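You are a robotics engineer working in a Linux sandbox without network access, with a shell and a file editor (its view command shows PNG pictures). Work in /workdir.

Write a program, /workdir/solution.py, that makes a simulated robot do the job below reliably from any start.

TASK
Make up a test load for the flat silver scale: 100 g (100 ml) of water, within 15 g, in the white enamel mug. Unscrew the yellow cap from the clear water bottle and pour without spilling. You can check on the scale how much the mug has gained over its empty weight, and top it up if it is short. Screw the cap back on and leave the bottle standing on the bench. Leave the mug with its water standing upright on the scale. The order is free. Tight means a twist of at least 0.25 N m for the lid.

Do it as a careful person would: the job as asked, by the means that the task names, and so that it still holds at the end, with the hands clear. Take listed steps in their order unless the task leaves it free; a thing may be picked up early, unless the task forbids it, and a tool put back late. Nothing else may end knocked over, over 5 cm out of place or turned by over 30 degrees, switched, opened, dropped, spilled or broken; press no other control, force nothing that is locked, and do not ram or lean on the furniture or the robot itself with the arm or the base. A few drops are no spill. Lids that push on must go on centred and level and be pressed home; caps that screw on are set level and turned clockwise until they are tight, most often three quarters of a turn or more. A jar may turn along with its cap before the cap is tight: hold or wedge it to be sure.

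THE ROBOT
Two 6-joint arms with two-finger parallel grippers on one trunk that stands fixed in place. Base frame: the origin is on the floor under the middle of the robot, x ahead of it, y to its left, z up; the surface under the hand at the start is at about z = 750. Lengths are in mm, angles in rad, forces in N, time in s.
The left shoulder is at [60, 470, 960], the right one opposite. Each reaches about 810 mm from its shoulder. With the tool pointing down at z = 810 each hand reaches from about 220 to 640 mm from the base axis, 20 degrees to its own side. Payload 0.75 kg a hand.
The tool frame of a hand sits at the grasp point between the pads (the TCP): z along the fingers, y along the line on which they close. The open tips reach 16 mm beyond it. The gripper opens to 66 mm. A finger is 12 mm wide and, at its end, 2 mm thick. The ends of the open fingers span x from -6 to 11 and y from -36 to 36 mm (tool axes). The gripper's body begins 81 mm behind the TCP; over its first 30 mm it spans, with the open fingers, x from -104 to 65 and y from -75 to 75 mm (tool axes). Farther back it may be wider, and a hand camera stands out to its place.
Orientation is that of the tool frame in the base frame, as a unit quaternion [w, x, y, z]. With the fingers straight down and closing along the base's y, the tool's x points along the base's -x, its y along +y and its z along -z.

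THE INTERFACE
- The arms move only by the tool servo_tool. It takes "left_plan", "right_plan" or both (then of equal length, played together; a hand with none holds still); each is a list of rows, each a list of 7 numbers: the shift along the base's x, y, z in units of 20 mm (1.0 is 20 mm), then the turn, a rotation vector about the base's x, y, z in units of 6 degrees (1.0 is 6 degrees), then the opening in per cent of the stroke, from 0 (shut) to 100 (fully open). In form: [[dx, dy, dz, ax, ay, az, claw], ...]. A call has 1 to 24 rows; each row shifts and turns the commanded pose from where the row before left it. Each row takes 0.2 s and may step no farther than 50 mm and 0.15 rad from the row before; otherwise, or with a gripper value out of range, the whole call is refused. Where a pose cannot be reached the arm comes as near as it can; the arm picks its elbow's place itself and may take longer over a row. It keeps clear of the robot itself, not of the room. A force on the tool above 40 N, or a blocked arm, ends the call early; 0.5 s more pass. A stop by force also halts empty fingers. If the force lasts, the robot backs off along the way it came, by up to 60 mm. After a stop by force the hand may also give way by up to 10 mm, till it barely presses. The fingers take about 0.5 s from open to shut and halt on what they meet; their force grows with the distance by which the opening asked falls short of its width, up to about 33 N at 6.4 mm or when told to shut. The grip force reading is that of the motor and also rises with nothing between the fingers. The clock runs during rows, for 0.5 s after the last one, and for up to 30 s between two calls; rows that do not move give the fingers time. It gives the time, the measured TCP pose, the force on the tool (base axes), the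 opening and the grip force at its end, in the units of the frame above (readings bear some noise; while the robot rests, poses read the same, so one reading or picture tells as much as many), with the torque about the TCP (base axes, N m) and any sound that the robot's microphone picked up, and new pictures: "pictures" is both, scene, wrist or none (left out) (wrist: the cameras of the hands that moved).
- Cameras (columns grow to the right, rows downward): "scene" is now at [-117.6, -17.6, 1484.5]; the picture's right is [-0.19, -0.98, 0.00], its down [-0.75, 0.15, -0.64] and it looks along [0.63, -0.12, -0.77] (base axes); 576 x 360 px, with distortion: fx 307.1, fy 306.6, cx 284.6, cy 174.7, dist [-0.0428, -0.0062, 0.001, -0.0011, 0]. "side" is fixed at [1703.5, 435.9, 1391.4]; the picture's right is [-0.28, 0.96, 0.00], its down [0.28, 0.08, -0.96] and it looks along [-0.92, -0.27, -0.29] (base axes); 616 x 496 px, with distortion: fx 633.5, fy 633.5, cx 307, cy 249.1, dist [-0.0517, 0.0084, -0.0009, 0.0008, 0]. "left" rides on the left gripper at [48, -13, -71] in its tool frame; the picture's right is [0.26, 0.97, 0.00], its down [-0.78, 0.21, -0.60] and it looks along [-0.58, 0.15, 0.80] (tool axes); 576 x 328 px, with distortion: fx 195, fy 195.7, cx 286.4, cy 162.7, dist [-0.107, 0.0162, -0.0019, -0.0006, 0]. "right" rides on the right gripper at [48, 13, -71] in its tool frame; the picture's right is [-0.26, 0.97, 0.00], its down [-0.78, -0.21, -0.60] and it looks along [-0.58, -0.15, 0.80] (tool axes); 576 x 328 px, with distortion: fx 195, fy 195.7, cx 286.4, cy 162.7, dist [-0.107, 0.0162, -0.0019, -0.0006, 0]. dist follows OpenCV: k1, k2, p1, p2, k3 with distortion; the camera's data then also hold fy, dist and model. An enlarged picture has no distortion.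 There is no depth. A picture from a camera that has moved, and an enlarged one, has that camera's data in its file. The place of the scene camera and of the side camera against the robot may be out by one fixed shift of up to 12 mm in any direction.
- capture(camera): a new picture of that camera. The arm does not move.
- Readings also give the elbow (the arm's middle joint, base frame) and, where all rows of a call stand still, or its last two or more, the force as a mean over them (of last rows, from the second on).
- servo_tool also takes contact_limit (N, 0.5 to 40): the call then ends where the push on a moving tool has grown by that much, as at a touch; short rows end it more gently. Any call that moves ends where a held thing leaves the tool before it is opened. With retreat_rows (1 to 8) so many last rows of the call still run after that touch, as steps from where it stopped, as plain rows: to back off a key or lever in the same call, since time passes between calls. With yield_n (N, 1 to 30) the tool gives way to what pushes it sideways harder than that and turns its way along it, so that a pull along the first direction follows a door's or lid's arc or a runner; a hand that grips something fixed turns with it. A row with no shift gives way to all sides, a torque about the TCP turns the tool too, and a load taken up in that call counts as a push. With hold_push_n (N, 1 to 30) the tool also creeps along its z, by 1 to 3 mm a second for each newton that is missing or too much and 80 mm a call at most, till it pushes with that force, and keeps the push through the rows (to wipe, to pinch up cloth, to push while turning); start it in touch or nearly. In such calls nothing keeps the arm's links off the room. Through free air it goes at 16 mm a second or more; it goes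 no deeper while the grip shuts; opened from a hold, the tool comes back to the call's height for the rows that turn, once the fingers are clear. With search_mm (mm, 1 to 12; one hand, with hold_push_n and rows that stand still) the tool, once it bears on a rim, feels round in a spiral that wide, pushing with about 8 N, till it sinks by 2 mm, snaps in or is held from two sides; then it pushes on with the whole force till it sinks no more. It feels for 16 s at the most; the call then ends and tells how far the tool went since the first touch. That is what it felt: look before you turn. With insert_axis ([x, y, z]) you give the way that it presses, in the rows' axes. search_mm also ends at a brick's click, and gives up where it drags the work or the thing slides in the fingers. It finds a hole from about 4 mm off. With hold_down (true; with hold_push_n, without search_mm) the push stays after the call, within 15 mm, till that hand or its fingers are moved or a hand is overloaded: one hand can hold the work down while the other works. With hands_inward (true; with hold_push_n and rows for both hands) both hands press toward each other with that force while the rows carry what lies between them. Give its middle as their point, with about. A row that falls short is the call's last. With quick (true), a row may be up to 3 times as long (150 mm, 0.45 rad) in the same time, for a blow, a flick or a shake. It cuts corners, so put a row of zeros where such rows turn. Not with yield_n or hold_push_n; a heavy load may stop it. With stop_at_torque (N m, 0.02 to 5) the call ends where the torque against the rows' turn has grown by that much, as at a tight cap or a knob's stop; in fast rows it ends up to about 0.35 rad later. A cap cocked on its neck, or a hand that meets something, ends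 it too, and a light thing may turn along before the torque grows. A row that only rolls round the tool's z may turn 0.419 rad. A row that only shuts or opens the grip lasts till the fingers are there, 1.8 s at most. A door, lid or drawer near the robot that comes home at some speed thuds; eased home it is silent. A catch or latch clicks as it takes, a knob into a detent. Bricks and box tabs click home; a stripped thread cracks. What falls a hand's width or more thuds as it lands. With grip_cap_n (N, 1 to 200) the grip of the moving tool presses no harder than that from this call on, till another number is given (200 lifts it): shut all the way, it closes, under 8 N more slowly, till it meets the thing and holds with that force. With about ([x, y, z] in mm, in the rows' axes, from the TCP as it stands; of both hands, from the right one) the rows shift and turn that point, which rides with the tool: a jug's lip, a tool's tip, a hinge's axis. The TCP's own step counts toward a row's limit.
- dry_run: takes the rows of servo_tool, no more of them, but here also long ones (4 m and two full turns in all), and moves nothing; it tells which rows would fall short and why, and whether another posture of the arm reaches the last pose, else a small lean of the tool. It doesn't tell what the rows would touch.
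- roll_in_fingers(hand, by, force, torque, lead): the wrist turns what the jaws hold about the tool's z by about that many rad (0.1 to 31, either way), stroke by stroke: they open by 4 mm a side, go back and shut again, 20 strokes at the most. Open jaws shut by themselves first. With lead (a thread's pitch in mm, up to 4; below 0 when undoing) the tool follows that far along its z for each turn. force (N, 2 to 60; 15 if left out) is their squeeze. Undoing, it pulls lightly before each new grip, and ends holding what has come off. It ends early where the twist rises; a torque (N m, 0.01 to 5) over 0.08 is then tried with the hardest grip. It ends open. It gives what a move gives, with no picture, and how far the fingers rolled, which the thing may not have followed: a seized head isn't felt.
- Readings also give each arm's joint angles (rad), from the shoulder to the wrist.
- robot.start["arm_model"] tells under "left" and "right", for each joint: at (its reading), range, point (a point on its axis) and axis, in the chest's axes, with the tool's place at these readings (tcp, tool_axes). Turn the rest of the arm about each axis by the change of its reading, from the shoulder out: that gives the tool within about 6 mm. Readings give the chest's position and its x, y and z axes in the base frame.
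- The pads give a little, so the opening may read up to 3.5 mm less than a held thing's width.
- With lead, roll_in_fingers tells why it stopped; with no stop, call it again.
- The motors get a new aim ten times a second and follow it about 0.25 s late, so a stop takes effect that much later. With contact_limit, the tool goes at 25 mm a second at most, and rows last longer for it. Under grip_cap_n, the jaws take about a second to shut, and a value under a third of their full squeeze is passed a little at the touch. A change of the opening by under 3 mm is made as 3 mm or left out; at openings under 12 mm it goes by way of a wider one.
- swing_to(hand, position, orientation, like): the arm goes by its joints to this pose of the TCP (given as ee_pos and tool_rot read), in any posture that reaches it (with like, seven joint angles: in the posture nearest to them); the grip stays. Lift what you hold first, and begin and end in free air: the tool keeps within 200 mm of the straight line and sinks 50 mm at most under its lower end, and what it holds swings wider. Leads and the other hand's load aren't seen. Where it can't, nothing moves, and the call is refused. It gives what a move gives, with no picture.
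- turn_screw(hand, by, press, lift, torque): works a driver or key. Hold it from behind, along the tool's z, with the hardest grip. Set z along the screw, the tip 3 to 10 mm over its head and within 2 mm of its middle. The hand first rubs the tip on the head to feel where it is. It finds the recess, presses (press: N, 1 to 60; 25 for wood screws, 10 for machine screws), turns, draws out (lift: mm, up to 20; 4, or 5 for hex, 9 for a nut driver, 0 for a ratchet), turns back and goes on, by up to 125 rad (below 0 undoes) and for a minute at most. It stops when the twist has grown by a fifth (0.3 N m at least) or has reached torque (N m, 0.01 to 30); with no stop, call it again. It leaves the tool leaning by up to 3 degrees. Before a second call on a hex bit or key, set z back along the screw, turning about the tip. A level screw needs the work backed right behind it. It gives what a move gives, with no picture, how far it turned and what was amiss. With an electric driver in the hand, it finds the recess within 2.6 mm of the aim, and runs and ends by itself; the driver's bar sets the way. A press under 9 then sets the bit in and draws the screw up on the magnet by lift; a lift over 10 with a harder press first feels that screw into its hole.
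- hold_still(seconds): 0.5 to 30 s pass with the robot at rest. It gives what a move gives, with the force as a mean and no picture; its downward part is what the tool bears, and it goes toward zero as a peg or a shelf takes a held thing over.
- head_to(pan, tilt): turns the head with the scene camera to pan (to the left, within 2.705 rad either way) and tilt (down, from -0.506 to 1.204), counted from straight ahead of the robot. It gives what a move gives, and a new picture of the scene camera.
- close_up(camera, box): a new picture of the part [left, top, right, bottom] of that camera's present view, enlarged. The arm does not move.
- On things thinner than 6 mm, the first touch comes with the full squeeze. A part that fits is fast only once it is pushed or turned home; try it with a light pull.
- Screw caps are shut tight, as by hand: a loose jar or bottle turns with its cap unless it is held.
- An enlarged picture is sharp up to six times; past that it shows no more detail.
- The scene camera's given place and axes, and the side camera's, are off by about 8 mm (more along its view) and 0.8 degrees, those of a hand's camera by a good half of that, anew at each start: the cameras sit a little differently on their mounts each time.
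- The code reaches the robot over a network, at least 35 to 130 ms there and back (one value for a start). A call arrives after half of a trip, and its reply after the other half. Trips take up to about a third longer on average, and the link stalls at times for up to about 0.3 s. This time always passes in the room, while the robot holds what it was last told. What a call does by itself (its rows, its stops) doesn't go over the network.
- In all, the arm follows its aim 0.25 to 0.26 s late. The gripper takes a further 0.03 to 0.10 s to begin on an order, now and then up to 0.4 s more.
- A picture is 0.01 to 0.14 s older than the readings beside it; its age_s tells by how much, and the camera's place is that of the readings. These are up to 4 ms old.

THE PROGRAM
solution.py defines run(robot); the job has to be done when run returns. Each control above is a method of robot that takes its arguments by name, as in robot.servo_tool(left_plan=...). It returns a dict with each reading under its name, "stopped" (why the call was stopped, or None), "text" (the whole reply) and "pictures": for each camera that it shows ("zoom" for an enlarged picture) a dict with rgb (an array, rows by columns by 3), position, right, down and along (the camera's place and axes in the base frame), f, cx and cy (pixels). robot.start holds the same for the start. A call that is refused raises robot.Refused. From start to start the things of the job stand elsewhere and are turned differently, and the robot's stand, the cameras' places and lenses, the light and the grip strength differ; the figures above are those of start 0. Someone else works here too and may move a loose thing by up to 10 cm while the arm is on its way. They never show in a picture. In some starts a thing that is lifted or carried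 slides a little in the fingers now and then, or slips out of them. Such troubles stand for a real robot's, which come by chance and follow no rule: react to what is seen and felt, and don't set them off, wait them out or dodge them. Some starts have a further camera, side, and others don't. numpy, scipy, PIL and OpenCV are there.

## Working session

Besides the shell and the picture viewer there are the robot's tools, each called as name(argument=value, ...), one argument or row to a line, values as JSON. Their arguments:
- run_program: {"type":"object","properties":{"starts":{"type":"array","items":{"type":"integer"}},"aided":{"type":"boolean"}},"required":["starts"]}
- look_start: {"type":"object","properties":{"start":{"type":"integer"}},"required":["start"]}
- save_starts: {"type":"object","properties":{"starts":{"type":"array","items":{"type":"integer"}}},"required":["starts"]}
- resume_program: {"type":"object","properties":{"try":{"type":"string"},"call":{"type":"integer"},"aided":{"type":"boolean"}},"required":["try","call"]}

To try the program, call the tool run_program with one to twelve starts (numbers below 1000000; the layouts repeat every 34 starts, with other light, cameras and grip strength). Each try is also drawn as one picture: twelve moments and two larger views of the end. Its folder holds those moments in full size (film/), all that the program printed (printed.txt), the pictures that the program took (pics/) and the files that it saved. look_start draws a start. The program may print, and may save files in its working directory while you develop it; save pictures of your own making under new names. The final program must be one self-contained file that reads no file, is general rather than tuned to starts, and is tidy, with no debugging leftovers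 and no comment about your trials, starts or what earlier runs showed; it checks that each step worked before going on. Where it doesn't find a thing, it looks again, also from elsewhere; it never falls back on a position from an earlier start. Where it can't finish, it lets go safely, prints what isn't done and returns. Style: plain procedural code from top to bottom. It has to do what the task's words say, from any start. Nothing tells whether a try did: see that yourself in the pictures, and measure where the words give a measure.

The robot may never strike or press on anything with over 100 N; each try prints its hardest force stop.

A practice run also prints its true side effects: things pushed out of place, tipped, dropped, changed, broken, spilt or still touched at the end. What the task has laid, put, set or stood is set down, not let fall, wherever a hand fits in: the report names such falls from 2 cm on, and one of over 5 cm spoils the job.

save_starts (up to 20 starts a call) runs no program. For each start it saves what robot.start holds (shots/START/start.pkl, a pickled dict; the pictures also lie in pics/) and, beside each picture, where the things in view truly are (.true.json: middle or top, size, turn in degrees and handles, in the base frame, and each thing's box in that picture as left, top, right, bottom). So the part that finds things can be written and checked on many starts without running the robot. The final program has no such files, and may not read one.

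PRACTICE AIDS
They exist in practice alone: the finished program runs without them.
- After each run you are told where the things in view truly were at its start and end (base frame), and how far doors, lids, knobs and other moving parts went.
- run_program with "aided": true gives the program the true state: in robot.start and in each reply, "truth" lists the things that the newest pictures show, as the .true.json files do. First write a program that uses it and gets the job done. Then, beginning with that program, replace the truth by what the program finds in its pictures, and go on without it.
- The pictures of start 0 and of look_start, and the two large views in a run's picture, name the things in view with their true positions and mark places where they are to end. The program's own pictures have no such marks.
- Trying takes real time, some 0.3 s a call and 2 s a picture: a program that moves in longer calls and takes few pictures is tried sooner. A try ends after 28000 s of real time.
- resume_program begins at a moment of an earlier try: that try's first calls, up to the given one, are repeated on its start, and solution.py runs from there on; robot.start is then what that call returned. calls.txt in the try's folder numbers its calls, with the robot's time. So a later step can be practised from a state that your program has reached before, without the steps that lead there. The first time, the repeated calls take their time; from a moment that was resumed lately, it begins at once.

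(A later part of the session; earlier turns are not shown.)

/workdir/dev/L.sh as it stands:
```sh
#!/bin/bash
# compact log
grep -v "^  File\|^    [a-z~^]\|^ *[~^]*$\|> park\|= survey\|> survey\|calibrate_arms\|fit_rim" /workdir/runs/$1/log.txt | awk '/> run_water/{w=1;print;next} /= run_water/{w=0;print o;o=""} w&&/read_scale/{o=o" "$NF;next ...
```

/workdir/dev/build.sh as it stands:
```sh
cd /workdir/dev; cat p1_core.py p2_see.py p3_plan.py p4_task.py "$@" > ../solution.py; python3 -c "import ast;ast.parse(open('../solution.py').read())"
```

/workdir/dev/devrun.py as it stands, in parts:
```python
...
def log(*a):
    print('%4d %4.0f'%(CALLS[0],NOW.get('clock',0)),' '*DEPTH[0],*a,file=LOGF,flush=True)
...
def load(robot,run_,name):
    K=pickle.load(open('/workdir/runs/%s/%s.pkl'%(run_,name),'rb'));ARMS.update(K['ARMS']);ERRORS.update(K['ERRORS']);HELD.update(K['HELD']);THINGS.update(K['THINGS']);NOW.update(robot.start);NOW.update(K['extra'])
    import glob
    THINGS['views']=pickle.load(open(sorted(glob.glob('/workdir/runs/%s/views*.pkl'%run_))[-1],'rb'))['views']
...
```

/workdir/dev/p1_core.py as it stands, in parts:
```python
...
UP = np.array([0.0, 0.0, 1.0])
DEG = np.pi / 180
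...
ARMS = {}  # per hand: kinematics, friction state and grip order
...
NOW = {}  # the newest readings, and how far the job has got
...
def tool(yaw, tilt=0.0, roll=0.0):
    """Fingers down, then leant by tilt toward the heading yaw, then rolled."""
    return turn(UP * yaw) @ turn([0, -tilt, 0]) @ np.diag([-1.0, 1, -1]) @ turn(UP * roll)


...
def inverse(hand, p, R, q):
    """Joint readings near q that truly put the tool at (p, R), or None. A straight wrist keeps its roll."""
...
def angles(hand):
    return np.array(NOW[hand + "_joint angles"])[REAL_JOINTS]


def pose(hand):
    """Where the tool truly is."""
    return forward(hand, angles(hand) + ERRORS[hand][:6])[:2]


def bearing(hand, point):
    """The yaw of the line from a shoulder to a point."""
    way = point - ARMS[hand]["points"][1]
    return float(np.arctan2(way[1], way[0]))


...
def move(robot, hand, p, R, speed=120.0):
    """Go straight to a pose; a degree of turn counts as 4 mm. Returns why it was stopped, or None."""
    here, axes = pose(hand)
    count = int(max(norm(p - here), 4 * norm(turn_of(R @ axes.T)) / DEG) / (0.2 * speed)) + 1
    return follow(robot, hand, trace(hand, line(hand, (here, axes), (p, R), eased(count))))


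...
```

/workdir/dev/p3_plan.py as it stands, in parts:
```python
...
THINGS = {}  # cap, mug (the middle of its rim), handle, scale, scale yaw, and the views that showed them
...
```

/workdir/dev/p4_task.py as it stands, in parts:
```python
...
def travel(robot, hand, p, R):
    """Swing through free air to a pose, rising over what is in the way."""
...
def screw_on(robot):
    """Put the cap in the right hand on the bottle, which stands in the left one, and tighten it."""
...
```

run_program(
  starts=[1,2,5,6,7,8,9,10,12,13,21,22],
  aided=true,
)

```text
start 1: the program ran to its end; ended at 391 s after 348 calls; force stops 0; side effects: none; picture: runs/022_start1/film.png
truly, at the start (base frame, mm): water bottle middle [447.0, -164.0, 856.0], turned 25.0 degrees; enamel mug middle [349.0, 49.0, 790.0], turned -10.0 degrees; fruit scale pan top [448.0, 205.0, 768.0], turned -90.0 degrees; lid middle [447.0, -164.0, 960.0], turned 25.0 degrees; fruit scale tare button middle [344.0, 150.0, 769.0], slid to -0.0 (shut 0.0, open 2.0); fruit scale middle [430.0, 205.0, 759.0], turned -90.0 degrees
truly, at the end (base frame, mm): water bottle middle [309.0, -97.0, 856.0], turned 34.0 degrees; enamel mug middle [458.0, 212.0, 808.0], turned 35.0 degrees; fruit scale pan top [448.0, 205.0, 768.0], turned -90.0 degrees; lid middle [309.0, -97.0, 960.0], turned 103.0 degrees; fruit scale middle [430.0, 205.0, 759.0], turned -90.0 degrees; fruit scale tare button middle [344.0, 150.0, 769.0], slid to -0.0 (shut 0.0, open 2.0)
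truly, parts that move: fruit scale tare button slides from 0 (shut) to 2 (open) mm: -0 at the start, -0 to -0 on the way, -0 at the end
The mug on the scale has gained 99 g, and the bottle stands shut.

start 2: the program ran to its end; ended at 443 s after 355 calls; force stops 0; side effects: none; picture: runs/022_start2/film.png
truly, at the start (base frame, mm): water bottle middle [528.0, -153.0, 856.0], turned 46.0 degrees; enamel mug middle [584.0, 47.0, 790.0], turned 62.0 degrees; fruit scale pan top [498.0, 264.0, 768.0], turned -90.0 degrees; fruit scale tare button middle [394.0, 209.0, 769.0], slid to -0.0 (shut 0.0, open 2.0); lid middle [528.0, -153.0, 960.0], turned 46.0 degrees; fruit scale middle [480.0, 264.0, 759.0], turned -90.0 degrees; fitted sleeve middle [594.0, -806.0, 782.0], its own corners [[537.0, -792.0, 783.0], [544.0, -839.0, 773.0], [649.0, -836.0, 775.0], [645.0, -771.0, 792.0]], 100% lying open; large sleeved mango middle [594.0, -805.0, 782.0], turned 6.0 degrees
truly, at the end (base frame, mm): water bottle middle [312.0, -100.0, 856.0], turned 80.0 degrees; enamel mug middle [500.0, 271.0, 808.0], turned 80.0 degrees; fruit scale pan top [498.0, 264.0, 768.0], turned -90.0 degrees; lid middle [312.0, -100.0, 960.0], turned 127.0 degrees; fruit scale tare button middle [394.0, 209.0, 769.0], slid to -0.0 (shut 0.0, open 2.0); fruit scale middle [480.0, 264.0, 759.0], turned -90.0 degrees
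truly, parts that move: fruit scale tare button slides from 0 (shut) to 2 (open) mm: -0 at the start, -0 to -0 on the way, -0 at the end
Trouble: the mug is not where it was
The mug on the scale has gained 98 g, and the bottle stands shut.

start 5: the program ran to its end; ended at 459 s after 361 calls; force stops 0; side effects: none; picture: runs/022_start5/film.png
truly, at the start (base frame, mm): water bottle middle [580.0, -240.0, 856.0], turned -155.0 degrees; enamel mug middle [449.0, 8.0, 790.0], turned -12.0 degrees; fruit scale pan top [498.0, 198.0, 768.0], turned -90.0 degrees; fruit scale tare button middle [394.0, 143.0, 769.0], slid to -0.0 (shut 0.0, open 2.0); fruit scale middle [480.0, 198.0, 759.0], turned -90.0 degrees; fitted sleeve middle [594.0, -756.0, 782.0], its own corners [[538.0, -742.0, 783.0], [544.0, -789.0, 773.0], [649.0, -786.0, 775.0], [645.0, -721.0, 792.0]], 100% lying open; large sleeved mango middle [594.0, -755.0, 782.0], turned 6.0 degrees; lid middle [580.0, -240.0, 960.0], turned -155.0 degrees
truly, at the end (base frame, mm): water bottle middle [313.0, -93.0, 856.0], turned -123.0 degrees; enamel mug middle [508.0, 199.0, 808.0], turned 14.0 degrees; fruit scale pan top [498.0, 198.0, 768.0], turned -90.0 degrees; lid middle [313.0, -93.0, 960.0], turned -78.0 degrees; fruit scale middle [480.0, 198.0, 759.0], turned -90.0 degrees; fruit scale tare button middle [394.0, 143.0, 769.0], slid to -0.0 (shut 0.0, open 2.0)
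truly, parts that move: fruit scale tare button slides from 0 (shut) to 2 (open) mm: -0 at the start, -0 to -0 on the way, -0 at the end
Trouble: the mug is not where it was
The mug on the scale has gained 103 g, and the bottle stands shut.

start 6: the program ran to its end; ended at 355 s after 304 calls; force stops 0; side effects: none; picture: runs/022_start6/film.png
truly, at the start (base frame, mm): water bottle middle [490.0, -76.0, 856.0], turned -19.0 degrees; enamel mug middle [603.0, 60.0, 790.0], turned -153.0 degrees; fruit scale pan top [570.0, 250.0, 768.0], turned -90.0 degrees; lid middle [490.0, -76.0, 960.0], turned -19.0 degrees; fruit scale tare button middle [466.0, 195.0, 769.0], slid to -0.0 (shut 0.0, open 2.0); fruit scale middle [552.0, 250.0, 759.0], turned -90.0 degrees
truly, at the end (base frame, mm): water bottle middle [319.0, -95.0, 856.0], turned -3.0 degrees; enamel mug middle [557.0, 247.0, 808.0], turned -147.0 degrees; fruit scale pan top [570.0, 250.0, 768.0], turned -90.0 degrees; lid middle [319.0, -95.0, 960.0], turned 50.0 degrees; fruit scale tare button middle [466.0, 195.0, 769.0], slid to -0.0 (shut 0.0, open 2.0); fruit scale middle [552.0, 250.0, 759.0], turned -90.0 degrees
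truly, parts that move: fruit scale tare button slides from 0 (shut) to 2 (open) mm: -0 at the start, -0 to -0 on the way, -0 at the end
The mug on the scale has gained 99 g, and the bottle stands shut.

start 7: the program ran to its end; ended at 380 s after 343 calls; force stops 0; side effects: none; picture: runs/022_start7/film.png
truly, at the start (base frame, mm): water bottle middle [288.0, -176.0, 856.0], turned 36.0 degrees; enamel mug middle [305.0, 22.0, 790.0], turned -112.0 degrees; fruit scale pan top [356.0, 250.0, 768.0], turned -90.0 degrees; lid middle [288.0, -176.0, 960.0], turned 36.0 degrees; fruit scale tare button middle [252.0, 195.0, 769.0], slid to -0.0 (shut 0.0, open 2.0); fruit scale middle [338.0, 250.0, 759.0], turned -90.0 degrees
truly, at the end (base frame, mm): water bottle middle [323.0, -103.0, 856.0], turned 59.0 degrees; enamel mug middle [359.0, 235.0, 808.0], turned -89.0 degrees; fruit scale pan top [356.0, 250.0, 768.0], turned -90.0 degrees; lid middle [323.0, -103.0, 960.0], turned 99.0 degrees; fruit scale middle [338.0, 250.0, 759.0], turned -90.0 degrees; fruit scale tare button middle [252.0, 195.0, 769.0], slid to -0.0 (shut 0.0, open 2.0)
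truly, parts that move: fruit scale tare button slides from 0 (shut) to 2 (open) mm: -0 at the start, -0 to -0 on the way, -0 at the end
The mug on the scale has gained 100 g, and the bottle stands shut.

start 8: the program ran to its end; ended at 436 s after 369 calls; force stops 0; side effects: none; picture: runs/022_start8/film.png
truly, at the start (base frame, mm): water bottle middle [493.0, -256.0, 856.0], turned 105.0 degrees; enamel mug middle [534.0, 77.0, 790.0], turned -153.0 degrees; fruit scale pan top [448.0, 256.0, 768.0], turned -90.0 degrees; lid middle [493.0, -256.0, 960.0], turned 105.0 degrees; fruit scale tare button middle [344.0, 201.0, 769.0], slid to -0.0 (shut 0.0, open 2.0); fruit scale middle [430.0, 256.0, 759.0], turned -90.0 degrees
truly, at the end (base frame, mm): water bottle middle [322.0, -85.0, 856.0], turned 115.0 degrees; enamel mug middle [441.0, 249.0, 808.0], turned -132.0 degrees; fruit scale pan top [448.0, 256.0, 768.0], turned -90.0 degrees; lid middle [322.0, -85.0, 960.0], turned 123.0 degrees; fruit scale middle [430.0, 256.0, 759.0], turned -90.0 degrees; fruit scale tare button middle [344.0, 201.0, 769.0], slid to -0.0 (shut 0.0, open 2.0)
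truly, parts that move: fruit scale tare button slides from 0 (shut) to 2 (open) mm: -0 at the start, -0 to -0 on the way, -0 at the end
Trouble: the bottle is not where it was
The mug on the scale has gained 101 g, and the bottle stands shut.

start 9: the program ran to its end; ended at 492 s after 391 calls; force stops 0; side effects: none; picture: runs/022_start9/film.png
truly, at the start (base frame, mm): water bottle middle [426.0, -367.0, 856.0], turned -150.0 degrees; enamel mug middle [563.0, -111.0, 790.0], turned 152.0 degrees; fruit scale pan top [448.0, 103.0, 768.0], turned -90.0 degrees; lid middle [426.0, -367.0, 960.0], turned -150.0 degrees; fruit scale tare button middle [344.0, 48.0, 769.0], slid to -0.0 (shut 0.0, open 2.0); fruit scale middle [430.0, 103.0, 759.0], turned -90.0 degrees
truly, at the end (base frame, mm): water bottle middle [309.0, -102.0, 856.0], turned -113.0 degrees; enamel mug middle [441.0, 108.0, 808.0], turned 179.0 degrees; fruit scale pan top [448.0, 103.0, 768.0], turned -90.0 degrees; lid middle [309.0, -102.0, 960.0], turned -63.0 degrees; fruit scale middle [430.0, 103.0, 759.0], turned -90.0 degrees
truly, parts that move: fruit scale tare button slides from 0 (shut) to 2 (open) mm: -0 at the start, -0 to -0 on the way, -0 at the end
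Trouble: the mug is not where it was
The mug on the scale has gained 98 g, and the bottle stands shut.

start 10: the program ran to its end; ended at 492 s after 423 calls; force stops 0; side effects: none; picture: runs/022_start10/film.png
truly, at the start (base frame, mm): water bottle middle [599.0, -255.0, 856.0], turned -13.0 degrees; enamel mug middle [615.0, -132.0, 790.0], turned 121.0 degrees; fruit scale pan top [498.0, 88.0, 768.0], turned -90.0 degrees; fruit scale tare button middle [394.0, 33.0, 769.0], slid to -0.0 (shut 0.0, open 2.0); fruit scale middle [480.0, 88.0, 759.0], turned -90.0 degrees; lid middle [599.0, -255.0, 960.0], turned -13.0 degrees
truly, at the end (base frame, mm): water bottle middle [318.0, -101.0, 856.0], turned 28.0 degrees; enamel mug middle [504.0, 107.0, 808.0], turned 140.0 degrees; lid middle [318.0, -101.0, 960.0], turned 74.0 degrees
truly, parts that move: fruit scale tare button slides from 0 (shut) to 2 (open) mm: -0 at the start, -0 to -0 on the way, -0 at the end
Trouble: the mug is not where it was
The mug on the scale has gained 99 g, and the bottle stands shut.

start 12: the program ran to its end; ended at 573 s after 467 calls; force stops 0; side effects: none; picture: runs/022_start12/film.png
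truly, at the start (base frame, mm): water bottle middle [384.0, -381.0, 856.0], turned 66.0 degrees; enamel mug middle [360.0, -95.0, 790.0], turned -98.0 degrees; fruit scale pan top [448.0, 125.0, 768.0], turned -90.0 degrees; lid middle [384.0, -381.0, 960.0], turned 66.0 degrees
truly, at the end (base frame, mm): water bottle middle [323.0, -110.0, 856.0], turned 117.0 degrees; enamel mug middle [462.0, 117.0, 808.0], turned -81.0 degrees; fruit scale pan top [448.0, 125.0, 768.0], turned -90.0 degrees; lid middle [323.0, -110.0, 960.0], turned -64.0 degrees; fruit scale middle [430.0, 125.0, 759.0], turned -90.0 degrees
truly, parts that move: fruit scale tare button slides from 0 (shut) to 2 (open) mm: -0 at the start, -0 to -0 on the way, -0 at the end
Trouble: the bottle slipped out of the left hand
The mug on the scale has gained 97 g, and the bottle stands shut.

start 13: the program ran to its end; ended at 352 s after 296 calls; force stops 0; side effects: none; picture: runs/022_start13/film.png
truly, at the start (base frame, mm): water bottle middle [299.0, -267.0, 856.0], turned 73.0 degrees; enamel mug middle [400.0, 47.0, 790.0], turned 60.0 degrees; fruit scale pan top [330.0, 250.0, 768.0], turned -90.0 degrees; lid middle [299.0, -267.0, 960.0], turned 73.0 degrees; fruit scale tare button middle [226.0, 195.0, 769.0], slid to -0.0 (shut 0.0, open 2.0); fruit scale middle [312.0, 250.0, 759.0], turned -90.0 degrees; foam sleeve middle [710.0, -310.0, 770.0], its own corners [[660.0, -356.0, 773.0], [713.0, -378.0, 775.0], [761.0, -264.0, 766.0], [708.0, -242.0, 771.0]], 100% lying open; foam sleeve middle [695.0, -387.0, 758.0], its own corners [[638.0, -348.0, 757.0], [629.0, -405.0, 761.0], [752.0, -426.0, 758.0], [761.0, -368.0, 759.0]], 100%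 lying open; foam sleeve middle [690.0, -234.0, 758.0], its own corners [[626.0, -210.0, 759.0], [630.0, -268.0, 760.0], [754.0, -259.0, 757.0], [750.0, -201.0, 760.0]], 100% lying open
truly, at the end (base frame, mm): water bottle middle [396.0, -93.0, 856.0], turned 105.0 degrees; enamel mug middle [336.0, 260.0, 808.0], turned 69.0 degrees; fruit scale pan top [330.0, 250.0, 768.0], turned -90.0 degrees; lid middle [396.0, -93.0, 960.0], turned 145.0 degrees; fruit scale middle [312.0, 250.0, 759.0], turned -90.0 degrees; fruit scale tare button middle [226.0, 195.0, 769.0], slid to -0.0 (shut 0.0, open 2.0)
truly, parts that move: fruit scale tare button slides from 0 (shut) to 2 (open) mm: -0 at the start, -0 to -0 on the way, -0 at the end
The mug on the scale has gained 96 g, and the bottle stands shut.

start 21: the program ran to its end; ended at 408 s after 355 calls; force stops 0; side effects: none; picture: runs/022_start21/film.png
truly, at the start (base frame, mm): water bottle middle [424.0, -319.0, 856.0], turned -152.0 degrees; enamel mug middle [572.0, -100.0, 790.0], turned 148.0 degrees; fruit scale pan top [448.0, 86.0, 768.0], turned -90.0 degrees; lid middle [424.0, -319.0, 960.0], turned -152.0 degrees; fruit scale tare button middle [344.0, 31.0, 769.0], slid to -0.0 (shut 0.0, open 2.0); fruit scale middle [430.0, 86.0, 759.0], turned -90.0 degrees
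truly, at the end (base frame, mm): water bottle middle [310.0, -97.0, 856.0], turned -118.0 degrees; enamel mug middle [451.0, 94.0, 808.0], turned -171.0 degrees; fruit scale pan top [448.0, 86.0, 768.0], turned -90.0 degrees; lid middle [310.0, -97.0, 960.0], turned -69.0 degrees
truly, parts that move: fruit scale tare button slides from 0 (shut) to 2 (open) mm: -0 at the start, -0 to -0 on the way, -0 at the end
The mug on the scale has gained 99 g, and the bottle stands shut.

start 22: the program ran to its end; ended at 1083 s after 755 calls; force stops 0; side effects: none; picture: runs/022_start22/film.png
truly, at the start (base frame, mm): water bottle middle [511.0, -20.0, 856.0], turned 61.0 degrees; enamel mug middle [559.0, 126.0, 790.0], turned -40.0 degrees; fruit scale pan top [577.0, 300.0, 768.0], turned -90.0 degrees; fitted sleeve middle [494.0, -705.0, 782.0], its own corners [[438.0, -692.0, 783.0], [444.0, -738.0, 773.0], [549.0, -736.0, 775.0], [545.0, -671.0, 792.0]], 100% lying open; large sleeved mango middle [494.0, -705.0, 782.0], turned 6.0 degrees; lid middle [511.0, -20.0, 960.0], turned 61.0 degrees; fruit scale tare button middle [473.0, 245.0, 769.0], slid to -0.0 (shut 0.0, open 2.0); small sleeved mango middle [686.0, -708.0, 777.0], turned -172.0 degrees; large green mango middle [671.0, -594.0, 781.0], turned 9.0 degrees; fitted sleeve middle [686.0, -709.0, 777.0], its own corners [[746.0, -723.0, 768.0], [742.0, -684.0, 779.0], [629.0, -699.0, 783.0], [635.0, -740.0, 774.0]], 90% lying open; fruit scale middle [559.0, 300.0, 759.0], turned -90.0 degrees; medium green mango middle [657.0, -491.0, 778.0], turned -12.0 degrees
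truly, at the end (base frame, mm): water bottle middle [321.0, -107.0, 856.0], turned 111.0 degrees; enamel mug middle [589.0, 288.0, 808.0], turned -20.0 degrees; fruit scale pan top [577.0, 300.0, 768.0], turned -90.0 degrees; fruit scale tare button middle [473.0, 245.0, 769.0], slid to -0.0 (shut 0.0, open 2.0); fruit scale middle [559.0, 300.0, 759.0], turned -90.0 degrees; lid middle [208.0, -118.0, 756.0], turned 140.0 degrees
truly, parts that move: fruit scale tare button slides from 0 (shut) to 2 (open) mm: -0 at the start, -0 to -0 on the way, -0 at the end
Trouble: the right hand did not get to its aim
Trouble: the cap slipped out of the right hand
Trouble: the bottle is not where it was
Trouble: the bottle, the mug and the scale were not all found
Trouble: the bottle, the mug and the scale were not all found
Trouble: the bottle, the mug and the scale were not all found
Not done: the mug has gained 99 g of 100, and the bottle is not shut.
```

```bash
cd /workdir/dev; ./L.sh 022_start22 170 | sed -n '/> hold_bottle/,$p' | head -110
```

```text
 104 152 > hold_bottle 
 111 163 reach left [313.5 -21.3 850. ] calls 5 miss [-0.3 -0.7 0.9] F [5. -8. -13.]
 112 163 = fit_yellow left [324.1 -97.3 960. ] 0.58 [-7.1 -3.1 0. ]
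 115 165 = fit_yellow left [324.1 -97.3 960. ] 0.58 [0.4 -1.4 0. ]
 120 171 = take_hold left bottle 50 64 -> None @[323.1 -91.3 849.4] w59.4 F[3. -5. -1.] T-0.16
 121 171 TRUTH bottle [318 -98 857] y82 t0 | lid [318 -98 960] y82 t0
 121 171 > unscrew 
 121 171 > take_cap 0 2.76
 127 178 = fit_yellow right [326.3 -101. 960. ] 0.67 [2.4 -5. 0. ]
 131 181 = fit_yellow right [326. -100.2 960. ] 0.71 [-0.3 0.8 0. ]
 133 184 = take_hold right cap 26 35 -> None @[326.2 -101.2 961.9] w29.9 F[5. 6. 10.] T0.10
 136 193 = twist -5.52 -> None @[326.4 -99.8 966.1] w29.9 F[-3. -3. 2.] T-0.01
 138 196 > pour 
 138 196 = plan_pour -> -0.09 
 145 214 > fill_mug -0.09
 147 218 TRUTH bottle [586 405 986] y154 t0 | lid [337 48 1051] y-114 t51
 148 218 = find_mug ([584.9 291.7 847.6] 0.44) [582.4 292.2 847.6]
 150 220 TRUTH lid [336 49 949] y-113 t53
 150 220 = read_scale -> 140 
 152 222 = read_scale -> 140 
 154 222 = weigh -> 140 
 155 225 > run_water -0.09 30 140 240
 140 140 140 140 140 140 140 140 140 140 140 140 140 140 140 140 140 140 140 140 140 140 140 140 142 150 160 167 174 183 190 198 205 213 222 226 229 231 233 234 236
 242 262 = run_water -> 83.68 
 242 262 bottle in hand [-6.6 0.3 -1.6]
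 243 262 TRUTH bottle [585 409 885] y169 t74
 243 262 = read_scale -> 238 
 245 263 = read_scale -> 239 
 245 263 = weigh -> 239 
 259 291 = set_down left [323.1 -91.3 849.4] [tilt90] -> None @[323.9 -92.2 849. ] w59.2 F[-6. 11. 11.] T-0.04
 260 291 TRUTH bottle [319 -99 857] y82 t0 | lid [306 -399 1079] y-162 t3
 260 291 > screw_on 
 261 293 = release left 66 -> None @[323.9 -92.2 849. ] w66.0 F[0. -2. -2.] T0.03
 264 300 > spot_ring [tilt0]
 267 302 TRUTH lid [290 -113 1000] y33 t0
 267 302 = fit_ring .. [326. -100.2 950. ] -> ([326.3 -101.4 950. ] 0.65) 
 269 304 = take_hold left bottle 50 64 -> None @[324.6 -97.4 848.4] w58.7 F[-8. 12. 9.] T0.12
 270 304 > spot_ring [tilt0]
 272 305 TRUTH lid [289 -116 1000] y33 t1
 272 305 = fit_ring .. [326.3 -101.4 950. ] -> ([327.5 -101.7 950. ] 0.60) 
 273 305 = fit_yellow right [297.4 -117.6 1001.3] 0.81 [1.6 0.7 2.8]
 289 318 reach right [326. -102.4 977.6] calls 14 miss [0.9 -2.9 -12.3] F [4. 7. 20.]
 289 318 ! seat_cap Stuck the right hand did not get to its aim
 289 318 ! screw_on Stuck the right hand did not get to its aim
 289 318 > clear_hands 
 290 320 = release right 46 -> None @[326.8 -108.6 951.3] w46.0 F[1. -1. 4.] T-0.02
 291 320 TRUTH bottle [319 -101 857] y83 t1 | lid [320 -103 963] y33 t1
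 297 331 = release left 66 -> None @[325. -98.6 847.9] w66.0 F[0. 1. 1.] T-0.01
 298 331 TRUTH lid [318 -100 963] y33 t0
 334 384 = find_cap .. -> ([326. -104. 960.] 4.37) 
 334 384 = find_scale .. -> ([568. 296. 768.] 0.00 3.52) 
 334 384 = find_mug ([317.5 -98. 828. ] 0.29) 
 334 384 = find_mug ([584.5 292. 846. ] 0.80) 
 334 384 = find_handle .. [584.5 292. 846. ] -> 5.93 
 334 384 > arrange 
 334 384 = plan_stand -> [326. -104. 960.] 
 334 384 > hold_bottle 
 341 409 = fit_yellow left [326.3 -98.9 960. ] 0.67 [0.3 5.1 0. ]
 344 411 = fit_yellow left [326.6 -99.4 960. ] 0.67 [-0.8 4.3 0. ]
 349 415 reach left [315.6 -52. 850. ] calls 5 miss [0.2 0.5 -1. ] F [4. -8. -12.]
 351 419 = take_hold left bottle 50 64 -> None @[326.1 -99.1 852.2] w59.4 F[-6. 11. 8.] T0.04
 352 419 TRUTH bottle [321 -106 857] y96 t0 | lid [321 -106 963] y46 t0
 352 419 > unscrew 
 352 419 > take_cap 0 2.76
 357 426 = fit_yellow right [329.7 -110.3 960. ] 1.00 [2.1 -6.6 0. ]
 359 427 = fit_yellow right [329.4 -110.2 960. ] 1.00 [-0.2 0.1 0. ]
 363 431 = take_hold right cap 26 35 -> None @[330.6 -109.7 964.7] w29.9 F[-6. -7. 0.] T0.01
 366 437 STOP stopped in row 10 (right hand): the held thing left the tool; the commanded pose is now the measured one
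 366 440 ! twist Stuck the cap slipped out of the right hand
 366 440 ! unscrew Stuck the cap slipped out of the right hand
 366 440 > clear_hands 
 367 441 = release right 46 -> None @[342.8 -115.4 965.7] w45.8 F[-0. -1. -0.] T-0.01
 368 441 TRUTH bottle [318 -106 858] y95 t4 | lid [312 -103 964] y47 t4
 372 450 = release left 66 -> None @[325.1 -100.1 852.6] w66.0 F[-2. 4. 1.] T-0.05
 373 450 TRUTH bottle [322 -109 857] y96 t1 | lid [320 -110 963] y48 t1
 378 458 TRUTH bottle [323 -103 856] y111 t0 | lid [323 -103 963] y63 t0
 407 500 = find_cap .. -> ([332. -108. 960.] 4.58) 
 407 500 = find_scale .. -> ([568. 296. 768.] -0.03 3.54) 
 407 500 = find_mug ([323.5 -105.5 828. ] 0.32) 
 407 500 = find_mug ([584.5 292. 846. ] 0.77) 
 407 500 = find_handle .. [584.5 292. 846. ] -> 5.93 
 407 500 > arrange 
 407 500 = plan_stand -> [320. -90. 960.] 
 407 500 > move_bottle [320. -90. 960.]
 407 500 = plan_bottle [320. -90. 960.] -> (38.69 0.26) 
 407 500 > take_cap 0.26 0
 411 520 = fit_yellow right [332.6 -102.6 960. ] 1.00 [0.6 5.4 0. ]
 415 522 = fit_yellow right [333.2 -102.9 960. ] 0.83 [0.6 -0.3 0. ]
 418 526 = take_hold right cap 26 35 -> None @[333.5 -102.6 962.9] w28.6 F[0. -0. 7.] T0.05
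 428 534 = set_down right [320. -90. 964.] [tilt15] -> None @[320.9 -88.8 975.5] w28.6 F[3. 7. 18.] T0.09
 429 534 TRUTH bottle [321 -107 854] y112 t0 | lid [311 -89 975] y66 t1
 430 534 TEXT heard: thud
 430 535 = release right 56 -> None @[321.3 -90.2 975.7] w55.4 F[4. 8. 22.] T-0.02
 431 535 TRUTH bottle [327 -111 855] y112 t4 | lid [208 -117 757] y140 t180
 434 538 TRUTH bottle [321 -107 856] y111 t0
 434 538 = fit_yellow right [330.8 -107. 960. ] 0.50 [10.8 -17. 0. ]
 434 538 ! move_bottle Stuck the bottle is not where it was
 434 538 ! arrange Stuck the bottle is not where it was
 434 538 > clear_hands 
 435 539 = release right 66 -> None @[312.8 -100.7 1017.5] w65.6 F[2. 4. -4.] T-0.02
 438 543 = release left 66 -> None @[316.1 400.1 1070.3] w66.0 F[2. 0. -0.] T-0.01
 475 592 = find_cap .. -> ([542. -542. 960.] 0.79) 
 475 592 = find_scale .. -> ([568. 296. 768.] -0.03 3.58) 
 475 592 = find_mug ([320.5 -108.5 828. ] 0.30) 
 475 592 = find_mug ([584.5 292. 846. ] 0.81) 
 508 650 = find_cap .. -> ([774. -536. 960.] 0.92) 
 508 650 = find_scale .. -> ([568. 296. 768.] -0.03 3.53) 
 508 650 = find_mug ([320.5 -108.5 828. ] 0.30) 
 508 650 = find_mug ([584.5 292. 846. ] 0.84) 
 539 707 = find_cap .. -> ([798. -580. 960.] 0.88) 
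```

```bash
cd /workdir/dev; ./L.sh 022_start12 170 | sed -n '/> unscrew/,/> clear_hands/p' | head -50; for s in 1 2 5 6 7 8 9 10 12 13 21; do echo "== $s"; grep "seat_cap\|tighten\|bottle in hand\|= run_water\|STOP\|TEXT" ../runs/022_start$s/log.txt | sed 's/  */ /g' | cut -c1-130; done
```

```text
 119 166 > unscrew 
 119 166 > take_cap 0 2.76
 124 173 = fit_yellow right [319.2 -95. 960. ] 0.79 [1.2 -3.9 0. ]
 126 174 = fit_yellow right [319.1 -95. 960. ] 0.73 [-0.1 0. 0. ]
 131 179 = take_hold right cap 26 35 -> None @[317.8 -94.9 963.2] w30.2 F[10. 13. -1.] T0.02
 134 188 = twist -5.52 -> None @[317.2 -93.3 973.4] w29.9 F[6. 9. 3.] T0.00
 136 191 > pour 
 136 191 = plan_pour -> -0.44 
 139 199 STOP stopped in row 8 (left hand): the held thing left the tool; the commanded pose is now the measured one
 139 201 reach left [317.3 -85.8 984.9] calls 1 miss [0.7 -4.3 -28.1] F [-0. -0. 0.]
 140 202 ! pour Stuck the bottle slipped out of the left hand
 140 202 > screw_on 
 141 204 = release left 66 -> None @[317.9 -90.1 957.2] w66.1 F[-0. -1. 1.] T0.07
 142 204 TRUTH bottle [320 -103 857] y115 t0 | lid [320 -397 1055] y-138 t4
 144 211 > spot_ring [tilt0]
 148 213 TRUTH lid [293 -110 999] y58 t4
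 148 213 = fit_ring .. [319.1 -95. 950. ] -> ([318.7 -105.4 950. ] 0.68) 
 150 214 TRUTH lid [292 -121 1000] y58 t4
 150 214 = fit_ring .. [318.7 -105.4 950. ] -> ([318.8 -105.6 950. ] 0.72) 
 155 222 reach left [317.7 -100.8 850. ] calls 5 miss [-1. -0.1 0.7] F [6. -10. -10.]
 156 224 = take_hold left bottle 50 64 -> None @[316.9 -100.9 851.3] w58.6 F[4. -6. -6.] T-0.04
 157 224 > spot_ring [tilt0]
 159 224 = fit_ring .. [318.8 -105.6 950. ] -> ([315.5 -105.5 950. ] 0.54) 
 160 224 = fit_yellow right [291.7 -123. 999.5] 0.88 [1.8 -0.5 1.6]
 175 237 reach right [313.7 -104.9 978.8] calls 14 miss [-0.5 -1.4 0.3] F [-3. -4. -6.]
 179 241 = seat_cap [tilt0] -> True @[315.5 -104.5 965.6] w29.9 F[5. 8. 22.] T0.04
 181 249 = twist 4.36 -> None @[316.7 -106. 962. ] w29.9 F[-5. -11. 10.] T0.21
 182 250 = twist 0.10 -> None @[317. -106.2 962. ] w29.9 F[-2. -6. 12.] T0.33
 183 250 = twist 0.10 -> None @[316.3 -105.7 962. ] w29.9 F[-2. -8. 11.] T0.49
 184 251 = twist 0.10 -> None @[316. -105.5 961.1] w29.9 F[-2. -8. 11.] T0.62
 184 251 = tighten -> (4.64 True) @[316. -105.5 961.1] w29.9 F[-2. -8. 11.] T0.62
 185 253 = release right 56 -> None @[314.8 -104.7 952.6] w56.0 F[2. 2. 5.] T0.03
 186 253 TRUTH bottle [318 -102 857] y115 t0 | lid [317 -103 960] y153 t0
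 188 254 = fit_yellow right [317.7 -105.6 960. ] 1.00 [2.2 -0.1 0. ]
 188 254 > clear_hands 
 250 352 > unscrew 
 250 352 > take_cap 0 2.76
 256 360 = fit_yellow right [319.2 -104.6 960. ] 0.77 [1.2 -4.2 0. ]
 258 361 = fit_yellow right [318.4 -105.9 960. ] 0.67 [-0.8 -1.3 0. ]
 265 367 reach right [318.4 -105.9 964. ] calls 7 miss [-0.8 -1. 0. ] F [7. 10. 3.]
 266 368 = take_hold right cap 26 35 -> None @[317.4 -107.9 962.8] w30.2 F[3. 5. 2.] T0.03
 267 368 TRUTH bottle [320 -102 857] y122 t0
 269 377 = twist -5.52 -> None @[319.3 -107.8 967.6] w30.2 F[9. 12. 8.] T-0.03
 271 380 > pour 
 271 380 = plan_pour -> -0.44 
 278 397 > fill_mug -0.44
 280 401 TRUTH bottle [505 235 979] y171 t1 | lid [263 -46 1055] y-34 t48
 281 401 = find_mug ([458. 132.5 846. ] 0.62) [460. 133. 846.]
 283 402 TRUTH lid [263 -44 950] y-33 t47
 283 402 = read_scale -> 140 
== 1
 240 260 = run_water -> 83.45 
 240 260 bottle in hand [-2.9 -0.8 -1.3]
 280 311 = seat_cap [tilt0] -> False @[316.2 -94.1 970.8] w30.1 F[ 7. 12. 28.] T-0.02
 301 330 = seat_cap [tilt0] -> False @[316.4 -94.8 971.1] w29.9 F[10. 13. 30.] T-0.03
 321 348 = seat_cap [tilt0] -> True @[314.2 -96.6 964.5] w29.9 F[ 3. 1. 16.] T0.01
 326 358 = tighten -> (4.65 True) @[314.2 -98. 960.4] w29.2 F[-2. -4. 13.] T0.57
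== 2
 279 342 = run_water -> 83.53 
 279 342 bottle in hand [-5.4 1.8 9.4]
 328 401 = seat_cap [tilt0] -> True @[ 311.2 -103.3 966.6] w30.0 F[ 4. 3. 19.] T0.10
 333 411 = tighten -> (4.65 True) @[ 310.7 -103.5 963.1] w30.0 F[ 6. 2. 17.] T0.62
== 5
 282 350 = run_water -> 83.88 
 282 350 bottle in hand [-10.1 -3.4 8.1]
 334 416 = seat_cap [tilt0] -> True @[319. -92.4 967. ] w30.0 F[ 9. 12. 21.] T0.01
 339 426 = tighten -> (4.65 True) @[318.3 -94.8 963.2] w30.0 F[ 0. -3. 13.] T0.60
== 6
 239 263 = run_water -> 83.35 
 239 263 bottle in hand [2.3 0.1 0.8]
 277 312 = seat_cap [tilt0] -> True @[320.1 -98.5 972.6] w29.8 F[ 6. 7. 18.] T0.04
 282 322 = tighten -> (4.64 True) @[320.3 -99.4 969. ] w29.8 F[ 0. -6. 15.] T0.56
== 7
 243 260 = run_water -> 84.29 
 243 260 bottle in hand [-4.9 0.4 17.8]
 295 320 = seat_cap [tilt0] -> False @[ 318.2 -101.4 970.1] w30.0 F[ 6. 6. 28.] T0.08
 316 338 = seat_cap [tilt0] -> True @[ 319.8 -103.2 964.4] w30.0 F[ 6. 6. 20.] T0.07
 321 348 = tighten -> (4.64 True) @[ 322.1 -104.4 960.3] w29.4 F[ 4. 2. 15.] T0.61
== 8
 245 263 = run_water -> 83.59 
 245 263 bottle in hand [-4.5 -0.4 4.3]
 298 323 = seat_cap [tilt0] -> True @[346.1 -97.8 970.5] w29.8 F[ 7. 8. 18.] T-0.03
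 307 336 = tighten -> (5.05 True) @[344.7 -97.5 963. ] w29.4 F[ 2. 1. 10.] T0.81
== 9
 183 273 TEXT left hand out of reach, approached as far as the arm can: row 11 (row 11: the arm can't take that pose from this pos
 306 382 = run_water -> 82.08 
 306 382 bottle in hand [-4.7 -1.1 5.8]
 362 447 = seat_cap [tilt0] -> True @[ 304.4 -102.2 970. ] w29.9 F[ 7. 9. 22.] T-0.13
 369 459 = tighten -> (4.83 True) @[ 304.7 -102.9 966.7] w30.1 F[ 4. 4. 18.] T0.80
== 10
 337 384 = run_water -> 82.83 
 337 384 bottle in hand [-10.3 0.7 6.1]
 376 434 = seat_cap [tilt0] -> False @[322.7 -94.9 979.5] w29.6 F[ 6. 10. 36.] T0.01
 396 452 = seat_cap [tilt0] -> True @[323.5 -97.8 969.9] w29.6 F[ 8. 8. 19.] T0.08
 401 461 = tighten -> (4.64 True) @[322.2 -98.1 966.6] w29.6 F[ 1. -1. 16.] T0.62
== 12
 139 199 STOP stopped in row 8 (left hand): the held thing left the tool; the commanded pose is now the measured one
 179 241 = seat_cap [tilt0] -> True @[ 315.5 -104.5 965.6] w29.9 F[ 5. 8. 22.] T0.04
 184 251 = tighten -> (4.64 True) @[ 316. -105.5 961.1] w29.9 F[-2. -8. 11.] T0.62
 371 444 = run_water -> 83.21 
 371 444 bottle in hand [-1.4 1.8 4.7]
 413 496 = seat_cap [tilt0] -> True @[ 320.5 -108.8 972.8] w29.9 F[ 6. 7. 21.] T0.02
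 427 513 = tighten -> (5.60 False) @[ 321.1 -111.9 970.2] w29.9 F[ 2. -1. 19.] T0.16
 444 539 STOP stopped in row 6 (right hand): the torque grew by the amount asked; the commanded pose is now the measured one
 445 542 = tighten -> (3.95 True) @[ 321. -109.7 961.5] w30.2 F[-1. -4. -0.] T0.82
== 13
 226 256 = run_water -> 82.50 
 226 256 bottle in hand [ 2.8 2.5 15.4]
 269 309 = seat_cap [tilt0] -> True @[390.3 -94.6 970.5] w29.8 F[ 2. 2. 18.] T0.01
 274 319 = tighten -> (4.65 True) @[389. -94.6 965.9] w29.8 F[ 2. 2. 18.] T0.58
== 21
 268 295 = run_water -> 83.44 
 268 295 bottle in hand [-12.7 -0.6 0.5]
 310 349 = seat_cap [tilt0] -> False @[318.5 -94.3 973.2] w30.4 F[ 5. 6. 30.] T-0.02
 328 365 = seat_cap [tilt0] -> True @[317. -96.4 967.7] w30.4 F[ 5. 9. 19.] T-0.07
 333 375 = tighten -> (4.65 True) @[318.4 -98.8 963.1] w30.4 F[-0. -2. 12.] T0.59
```

```bash
cd /workdir/dev; ls ../runs/022_start22/*.pkl; sed -n 255,292p ../runs/022_start22/calls.txt | tr '\n' ';'; cat > x1.py <<'E'

_follow=follow
def follow(robot,hand,path,**k):
    a=angles(hand);l=ARMS[hand]['lag'].copy();r=_follow(robot,hand,path,**k)
    log('   f',hand[0],len(path),'want',(path[-1]-a)*1000,'got',(angles(hand)-a)*1000,'lag',ARMS[hand]['lag']*1000,pose(hand)[0],np.array(NOW[hand+'_wrist_force']).round())
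    return r
def resume(robot):
    load(robot,'022_start22','screw_on_260')
    screw_on(robot)
E
sh build.sh devrun.py x1.py
```

```text
../runs/022_start22/arrange_334.pkl
../runs/022_start22/arrange_407.pkl
../runs/022_start22/arrange_41.pkl
../runs/022_start22/clear_hands_0.pkl
../runs/022_start22/clear_hands_289.pkl
../runs/022_start22/clear_hands_366.pkl
../runs/022_start22/clear_hands_434.pkl
../runs/022_start22/clear_hands_539.pkl
../runs/022_start22/clear_hands_644.pkl
../runs/022_start22/clear_hands_749.pkl
../runs/022_start22/fill_mug_145.pkl
../runs/022_start22/hold_bottle_104.pkl
../runs/022_start22/hold_bottle_334.pkl
../runs/022_start22/move_bottle_407.pkl
../runs/022_start22/move_bottle_71.pkl
../runs/022_start22/move_mug_41.pkl
../runs/022_start22/neck0154.pkl
../runs/022_start22/neck0177.pkl
../runs/022_start22/neck0195.pkl
../runs/022_start22/pour_138.pkl
../runs/022_start22/screw_on_260.pkl
../runs/022_start22/unscrew_121.pkl
../runs/022_start22/unscrew_352.pkl
../runs/022_start22/views0041.pkl
../runs/022_start22/views0334.pkl
../runs/022_start22/views0407.pkl
../runs/022_start22/views0475.pkl
../runs/022_start22/views0508.pkl
../runs/022_start22/views0539.pkl
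../runs/022_start22/views0580.pkl
../runs/022_start22/views0613.pkl
../runs/022_start22/views0644.pkl
../runs/022_start22/views0685.pkl
../runs/022_start22/views0718.pkl
../runs/022_start22/views0749.pkl
255 287.0 s servo_tool;256 288.0 s servo_tool;257 288.9 s servo_tool;258 289.9 s servo_tool;259 290.9 s servo_tool;260 290.9 s capture;261 292.7 s servo_tool;262 292.8 s capture;263 298.2 s servo_tool;264 299.9 s servo_tool;265 301.0 s servo_tool;266 301.8 s servo_tool;267 301.8 s close_up;268 302.6 s servo_tool;269 304.3 s servo_tool;270 304.3 s capture;271 305.1 s servo_tool;272 305.1 s close_up;273 305.2 s close_up;274 306.6 s servo_tool;275 307.4 s servo_tool;276 308.4 s servo_tool;277 309.1 s servo_tool;278 309.9 s servo_tool;279 310.6 s servo_tool;280 311.4 s servo_tool;281 312.4 s servo_tool;282 313.1 s servo_tool;283 313.9 s servo_tool;284 314.6 s servo_tool;285 315.4 s servo_tool;286 316.1 s servo_tool;287 316.9 s servo_tool;288 317.7 s servo_tool;289 318.4 s servo_tool;290 319.6 s servo_tool;291 319.6 s capture;292 321.2 s servo_tool;
```

resume_program(
  try="022_start22",
  call=260,
  aided=true,
)

```text
start 22: the program ran to its end; ended at 328 s after 33 calls; force stops 0; side effects: bottle is still touched; picture: runs/023_start22/film.png
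truly, at the start (base frame, mm): water bottle middle [511.0, -20.0, 856.0], turned 61.0 degrees; enamel mug middle [559.0, 126.0, 790.0], turned -40.0 degrees; fruit scale pan top [577.0, 300.0, 768.0], turned -90.0 degrees; fitted sleeve middle [494.0, -705.0, 782.0], its own corners [[438.0, -692.0, 783.0], [444.0, -738.0, 773.0], [549.0, -736.0, 775.0], [545.0, -671.0, 792.0]], 100% lying open; large sleeved mango middle [494.0, -705.0, 782.0], turned 6.0 degrees; lid middle [511.0, -20.0, 960.0], turned 61.0 degrees; fruit scale tare button middle [473.0, 245.0, 769.0], slid to -0.0 (shut 0.0, open 2.0); small sleeved mango middle [686.0, -708.0, 777.0], turned -172.0 degrees; large green mango middle [671.0, -594.0, 781.0], turned 9.0 degrees; fitted sleeve middle [686.0, -709.0, 777.0], its own corners [[746.0, -723.0, 768.0], [742.0, -684.0, 779.0], [629.0, -699.0, 783.0], [635.0, -740.0, 774.0]], 90% lying open; fruit scale middle [559.0, 300.0, 759.0], turned -90.0 degrees; medium green mango middle [657.0, -491.0, 778.0], turned -12.0 degrees
truly, at the end (base frame, mm): water bottle middle [319.0, -101.0, 857.0], turned 83.0 degrees; enamel mug middle [589.0, 288.0, 808.0], turned -20.0 degrees; fruit scale pan top [577.0, 300.0, 768.0], turned -90.0 degrees; lid middle [319.0, -101.0, 960.0], turned 127.0 degrees; foam sleeve middle [640.0, -184.0, 758.0], its own corners [[576.0, -160.0, 759.0], [580.0, -218.0, 760.0], [704.0, -209.0, 757.0], [700.0, -151.0, 760.0]], 100% lying open; fruit scale tare button middle [473.0, 245.0, 769.0], slid to -0.0 (shut 0.0, open 2.0); foam sleeve middle [660.0, -260.0, 770.0], its own corners [[610.0, -306.0, 773.0], [663.0, -328.0, 775.0], [711.0, -214.0, 766.0], [658.0, -192.0, 771.0]], 100% lying open; foam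 sleeve middle [665.0, -261.0, 757.0], its own corners [[604.0, -229.0, 760.0], [601.0, -287.0, 756.0], [726.0, -293.0, 760.0], [729.0, -235.0, 757.0]], 100% lying open; foam sleeve middle [645.0, -337.0, 758.0], its own corners [[588.0, -298.0, 757.0], [579.0, -355.0, 761.0], [702.0, -376.0, 758.0], [711.0, -318.0, 759.0]], 100% lying open
truly, parts that move: fruit scale tare button slides from 0 (shut) to 2 (open) mm: -0 at the start, -0 to -0 on the way, -0 at the end
```

```bash
cd /workdir/dev; ./L.sh 023_start22 200 | grep -v "^ *[0-9]* *[0-9]* f l"
```

```text
 0 0 TRUTH bottle [319 -99 857] y82 t0 | mug [589 288 808] y-20 t0 | lid [306 -399 1079] y-162 t3
 0 291 > screw_on 
 1 293 = release left 66 -> None @[323.9 -92.2 849. ] w66.0 F[1. -2. -1.] T0.06
 4 300 f r 10 want [722.8 562.2 -409.8 -7.3 -122.6 -2685.6] got [719. 605. -475. 11. -36. -2690.] lag [1.5 -16. 5. -2. -3. 0.5] [294.7 -116.5 1011.5] [-10. -15. -6.]
 4 300 > spot_ring [tilt0]
 5 301 f r 2 want [3.8 -39.8 87.7 -18.3 -112.2 4.4] got [4. -5. 75. -19. -112. 0.] lag [1.3 -16. 5. -1.3 -3. 0.5] [299.1 -113.8 990.9] [11. 17. 2.]
 6 302 f r 1 want [-0.2 -34.8 12.7 0.7 -0.2 4.4] got [3. -40. 19. -4. -5. 2.] lag [-1.5 -10.8 -1.3 2. 1.8 0.5] [295.9 -117.7 1002.3] [12. 16. 5.]
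 7 302 TRUTH lid [289 -115 1000] y33 t0
 7 302 = fit_ring .. [326. -100.2 950. ] -> ([326. -101.4 950. ] 0.68) 
 9 304 = take_hold left bottle 50 64 -> None @[325. -97.5 850.1] w58.7 F[-6. 9. 9.] T0.13
 10 304 > spot_ring [tilt0]
 11 305 f r 1 want [-4.9 3.6 -3.2 6.6 5.3 0.7] got [0. 0. 0. 4. 4. 4.] lag [-1.5 14.5 -5. 2. 3. -0.5] [295. -118.3 1002.6] [-4. -4. -2.]
 12 305 = fit_ring .. [326. -101.4 950. ] -> ([327.4 -101.8 950. ] 0.62) 
 13 305 = fit_yellow right [296.6 -117.2 1001.3] 0.81 [1.6 1.1 2.7]
 14 307 f r 4 want [-39. 110.3 -125.7 2.7 17.1 -37.4] got [-40. 105. -114. 3. 14. -30.] lag [-0.5 16. -5. 1.7 3. -0.5] [324.8 -105. 990.6] [-11. -15. -6.]
 15 308 f r 2 want [1. 11.8 25.6 -0.3 -40.6 -7.4] got [-2. 12. 16. 2. -39. -12.] lag [1.5 15.8 5. -0.6 -3. 0.5] [327.7 -101.9 980.4] [2. 4. 7.]
 16 309 f r 1 want [3. -0.2 9.6 -2.3 -1.6 4.6] got [0. 2. 12. 0. -5. 0.] lag [1.5 13.6 2.6 -2. 0.4 0.5] [326.6 -103.4 976. ] [4. 4. 6.]
 17 309 f r 1 want [3. -2.2 -2.4 -2.3 3.4 4.6] got [2. 0. 0. -2. -2. 3.] lag [1.5 -1.9 -5. -2. 3. 0.5] [326.4 -102.8 976. ] [2. 0. -2.]
 18 310 f r 1 want [1. -2.2 -2.4 -0.3 5.4 1.6] got [3. 0. 0. -1. 7. 4.] lag [-0.5 -16. -5. -1.3 1.4 -0.5] [324.7 -103.2 976. ] [-1. -3. -7.]
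 19 311 f r 1 want [-2. -2.2 -2.4 0.7 -1.6 -2.4] got [0. -2. -3. 0. 2. 5.] lag [-1.5 -16. -4.4 -0.6 -3. -0.5] [324.8 -103. 977.8] [1. 1. -5.]
 20 312 f r 1 want [-2. -0.2 0.6 0.7 -3.6 -7.4] got [0. 0. 0. 0. -2. -3.] lag [-1.5 -16. -3.9 0. -3. -0.5] [325.1 -102.6 977.8] [-2. -3. -7.]
 20 312 reach right [325.8 -102.9 977.7] calls 6 miss [-0.7 0.3 0.1] F [-2. -3. -7.]
 21 313 f r 3 want [-2. 4.4 20.6 0.7 -26.2 -4.4] got [-5. 0. 24. 0. -37. -13.] lag [1.5 14.6 1.6 0.7 3. 0.5] [327.8 -102.8 970.7] [4. 6. 7.]
 22 314 f r 2 want [3. 7.6 8.6 0.7 -4.5 8.6] got [0. 5. 11. 0. -8. 7.] lag [1.5 16. 2.6 1.4 0.5 0.5] [327.1 -103.8 965.2] [3. 2. 8.]
 23 315 f r 1 want [3. 4.6 4.7 0.7 -5.6 1.6] got [2. -1. 3. 0. -4. 4.] lag [1.5 16. 5. 2. -3. -0.5] [326.4 -103.2 964.7] [6. 5. 14.]
 24 316 = seat_cap [tilt0] -> True @[326.8 -103.2 965.1] w29.9 F[8. 9. 20.] T-0.01
 26 323 = twist 4.36 -> None @[327.9 -105.1 962.1] w29.9 F[-6. -12. 8.] T0.23
 27 324 = twist 0.10 -> None @[328. -104.9 962.1] w29.9 F[1. -1. 13.] T0.34
 28 325 = twist 0.10 -> None @[327.8 -104.5 961.2] w29.9 F[-0. -4. 11.] T0.49
 29 325 = twist 0.10 -> None @[327.7 -104.6 960.6] w29.9 F[6. 4. 17.] T0.58
 29 325 = tighten -> (4.64 True) @[327.7 -104.6 960.6] w29.9 F[6. 4. 17.] T0.58
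 30 326 = release right 56 -> None @[324.9 -103.9 953.1] w55.9 F[-3. -5. -0.] T-0.01
 31 326 TRUTH bottle [319 -101 857] y83 t0 | lid [319 -101 960] y127 t0
 32 328 f r 4 want [0.9 -27.5 -126.8 0.2 154.4 -0.3] got [-2. -18. -137. 1. 157. 2.] lag [1.5 -16. 5. 1.2 0.4 -0.5] [326.6 -102.8 1001.8] [-1. -2. -8.]
 33 328 = fit_yellow right [328.3 -103.7 960. ] 0.94 [0.8 -1.9 0. ]
```

```bash
cd /workdir/dev; cat > x1.py <<'E'

def resume(robot):
    load(robot,'022_start22','screw_on_260')
    R = tool(bearing("right", THINGS["cap"]), 0, -156 * DEG)
    travel(robot, "right", THINGS["cap"] + 50 * UP - 34 * R[:, 0], R)
    cmd=None
    for k in range(8):
        p=np.array([326+k*.7,-102.4+k*.4,995.+k%2*10])
        for i in range(14):
            a=angles('right');l=ARMS['right']['lag'].copy();w=inverse('right',p,R,a)-a
            move(robot,'right',p,R,40)
            log(k,i,'want',(w*1000).round(),'got',((angles('right')-a)*1000).round(),'lag',(ARMS['right']['lag']*1000).round(),'miss',pose('right')[0]-p,np.array(NOW['right_wrist_force']).round())
E
sh build.sh devrun.py x1.py
```

```text
(no output)
```

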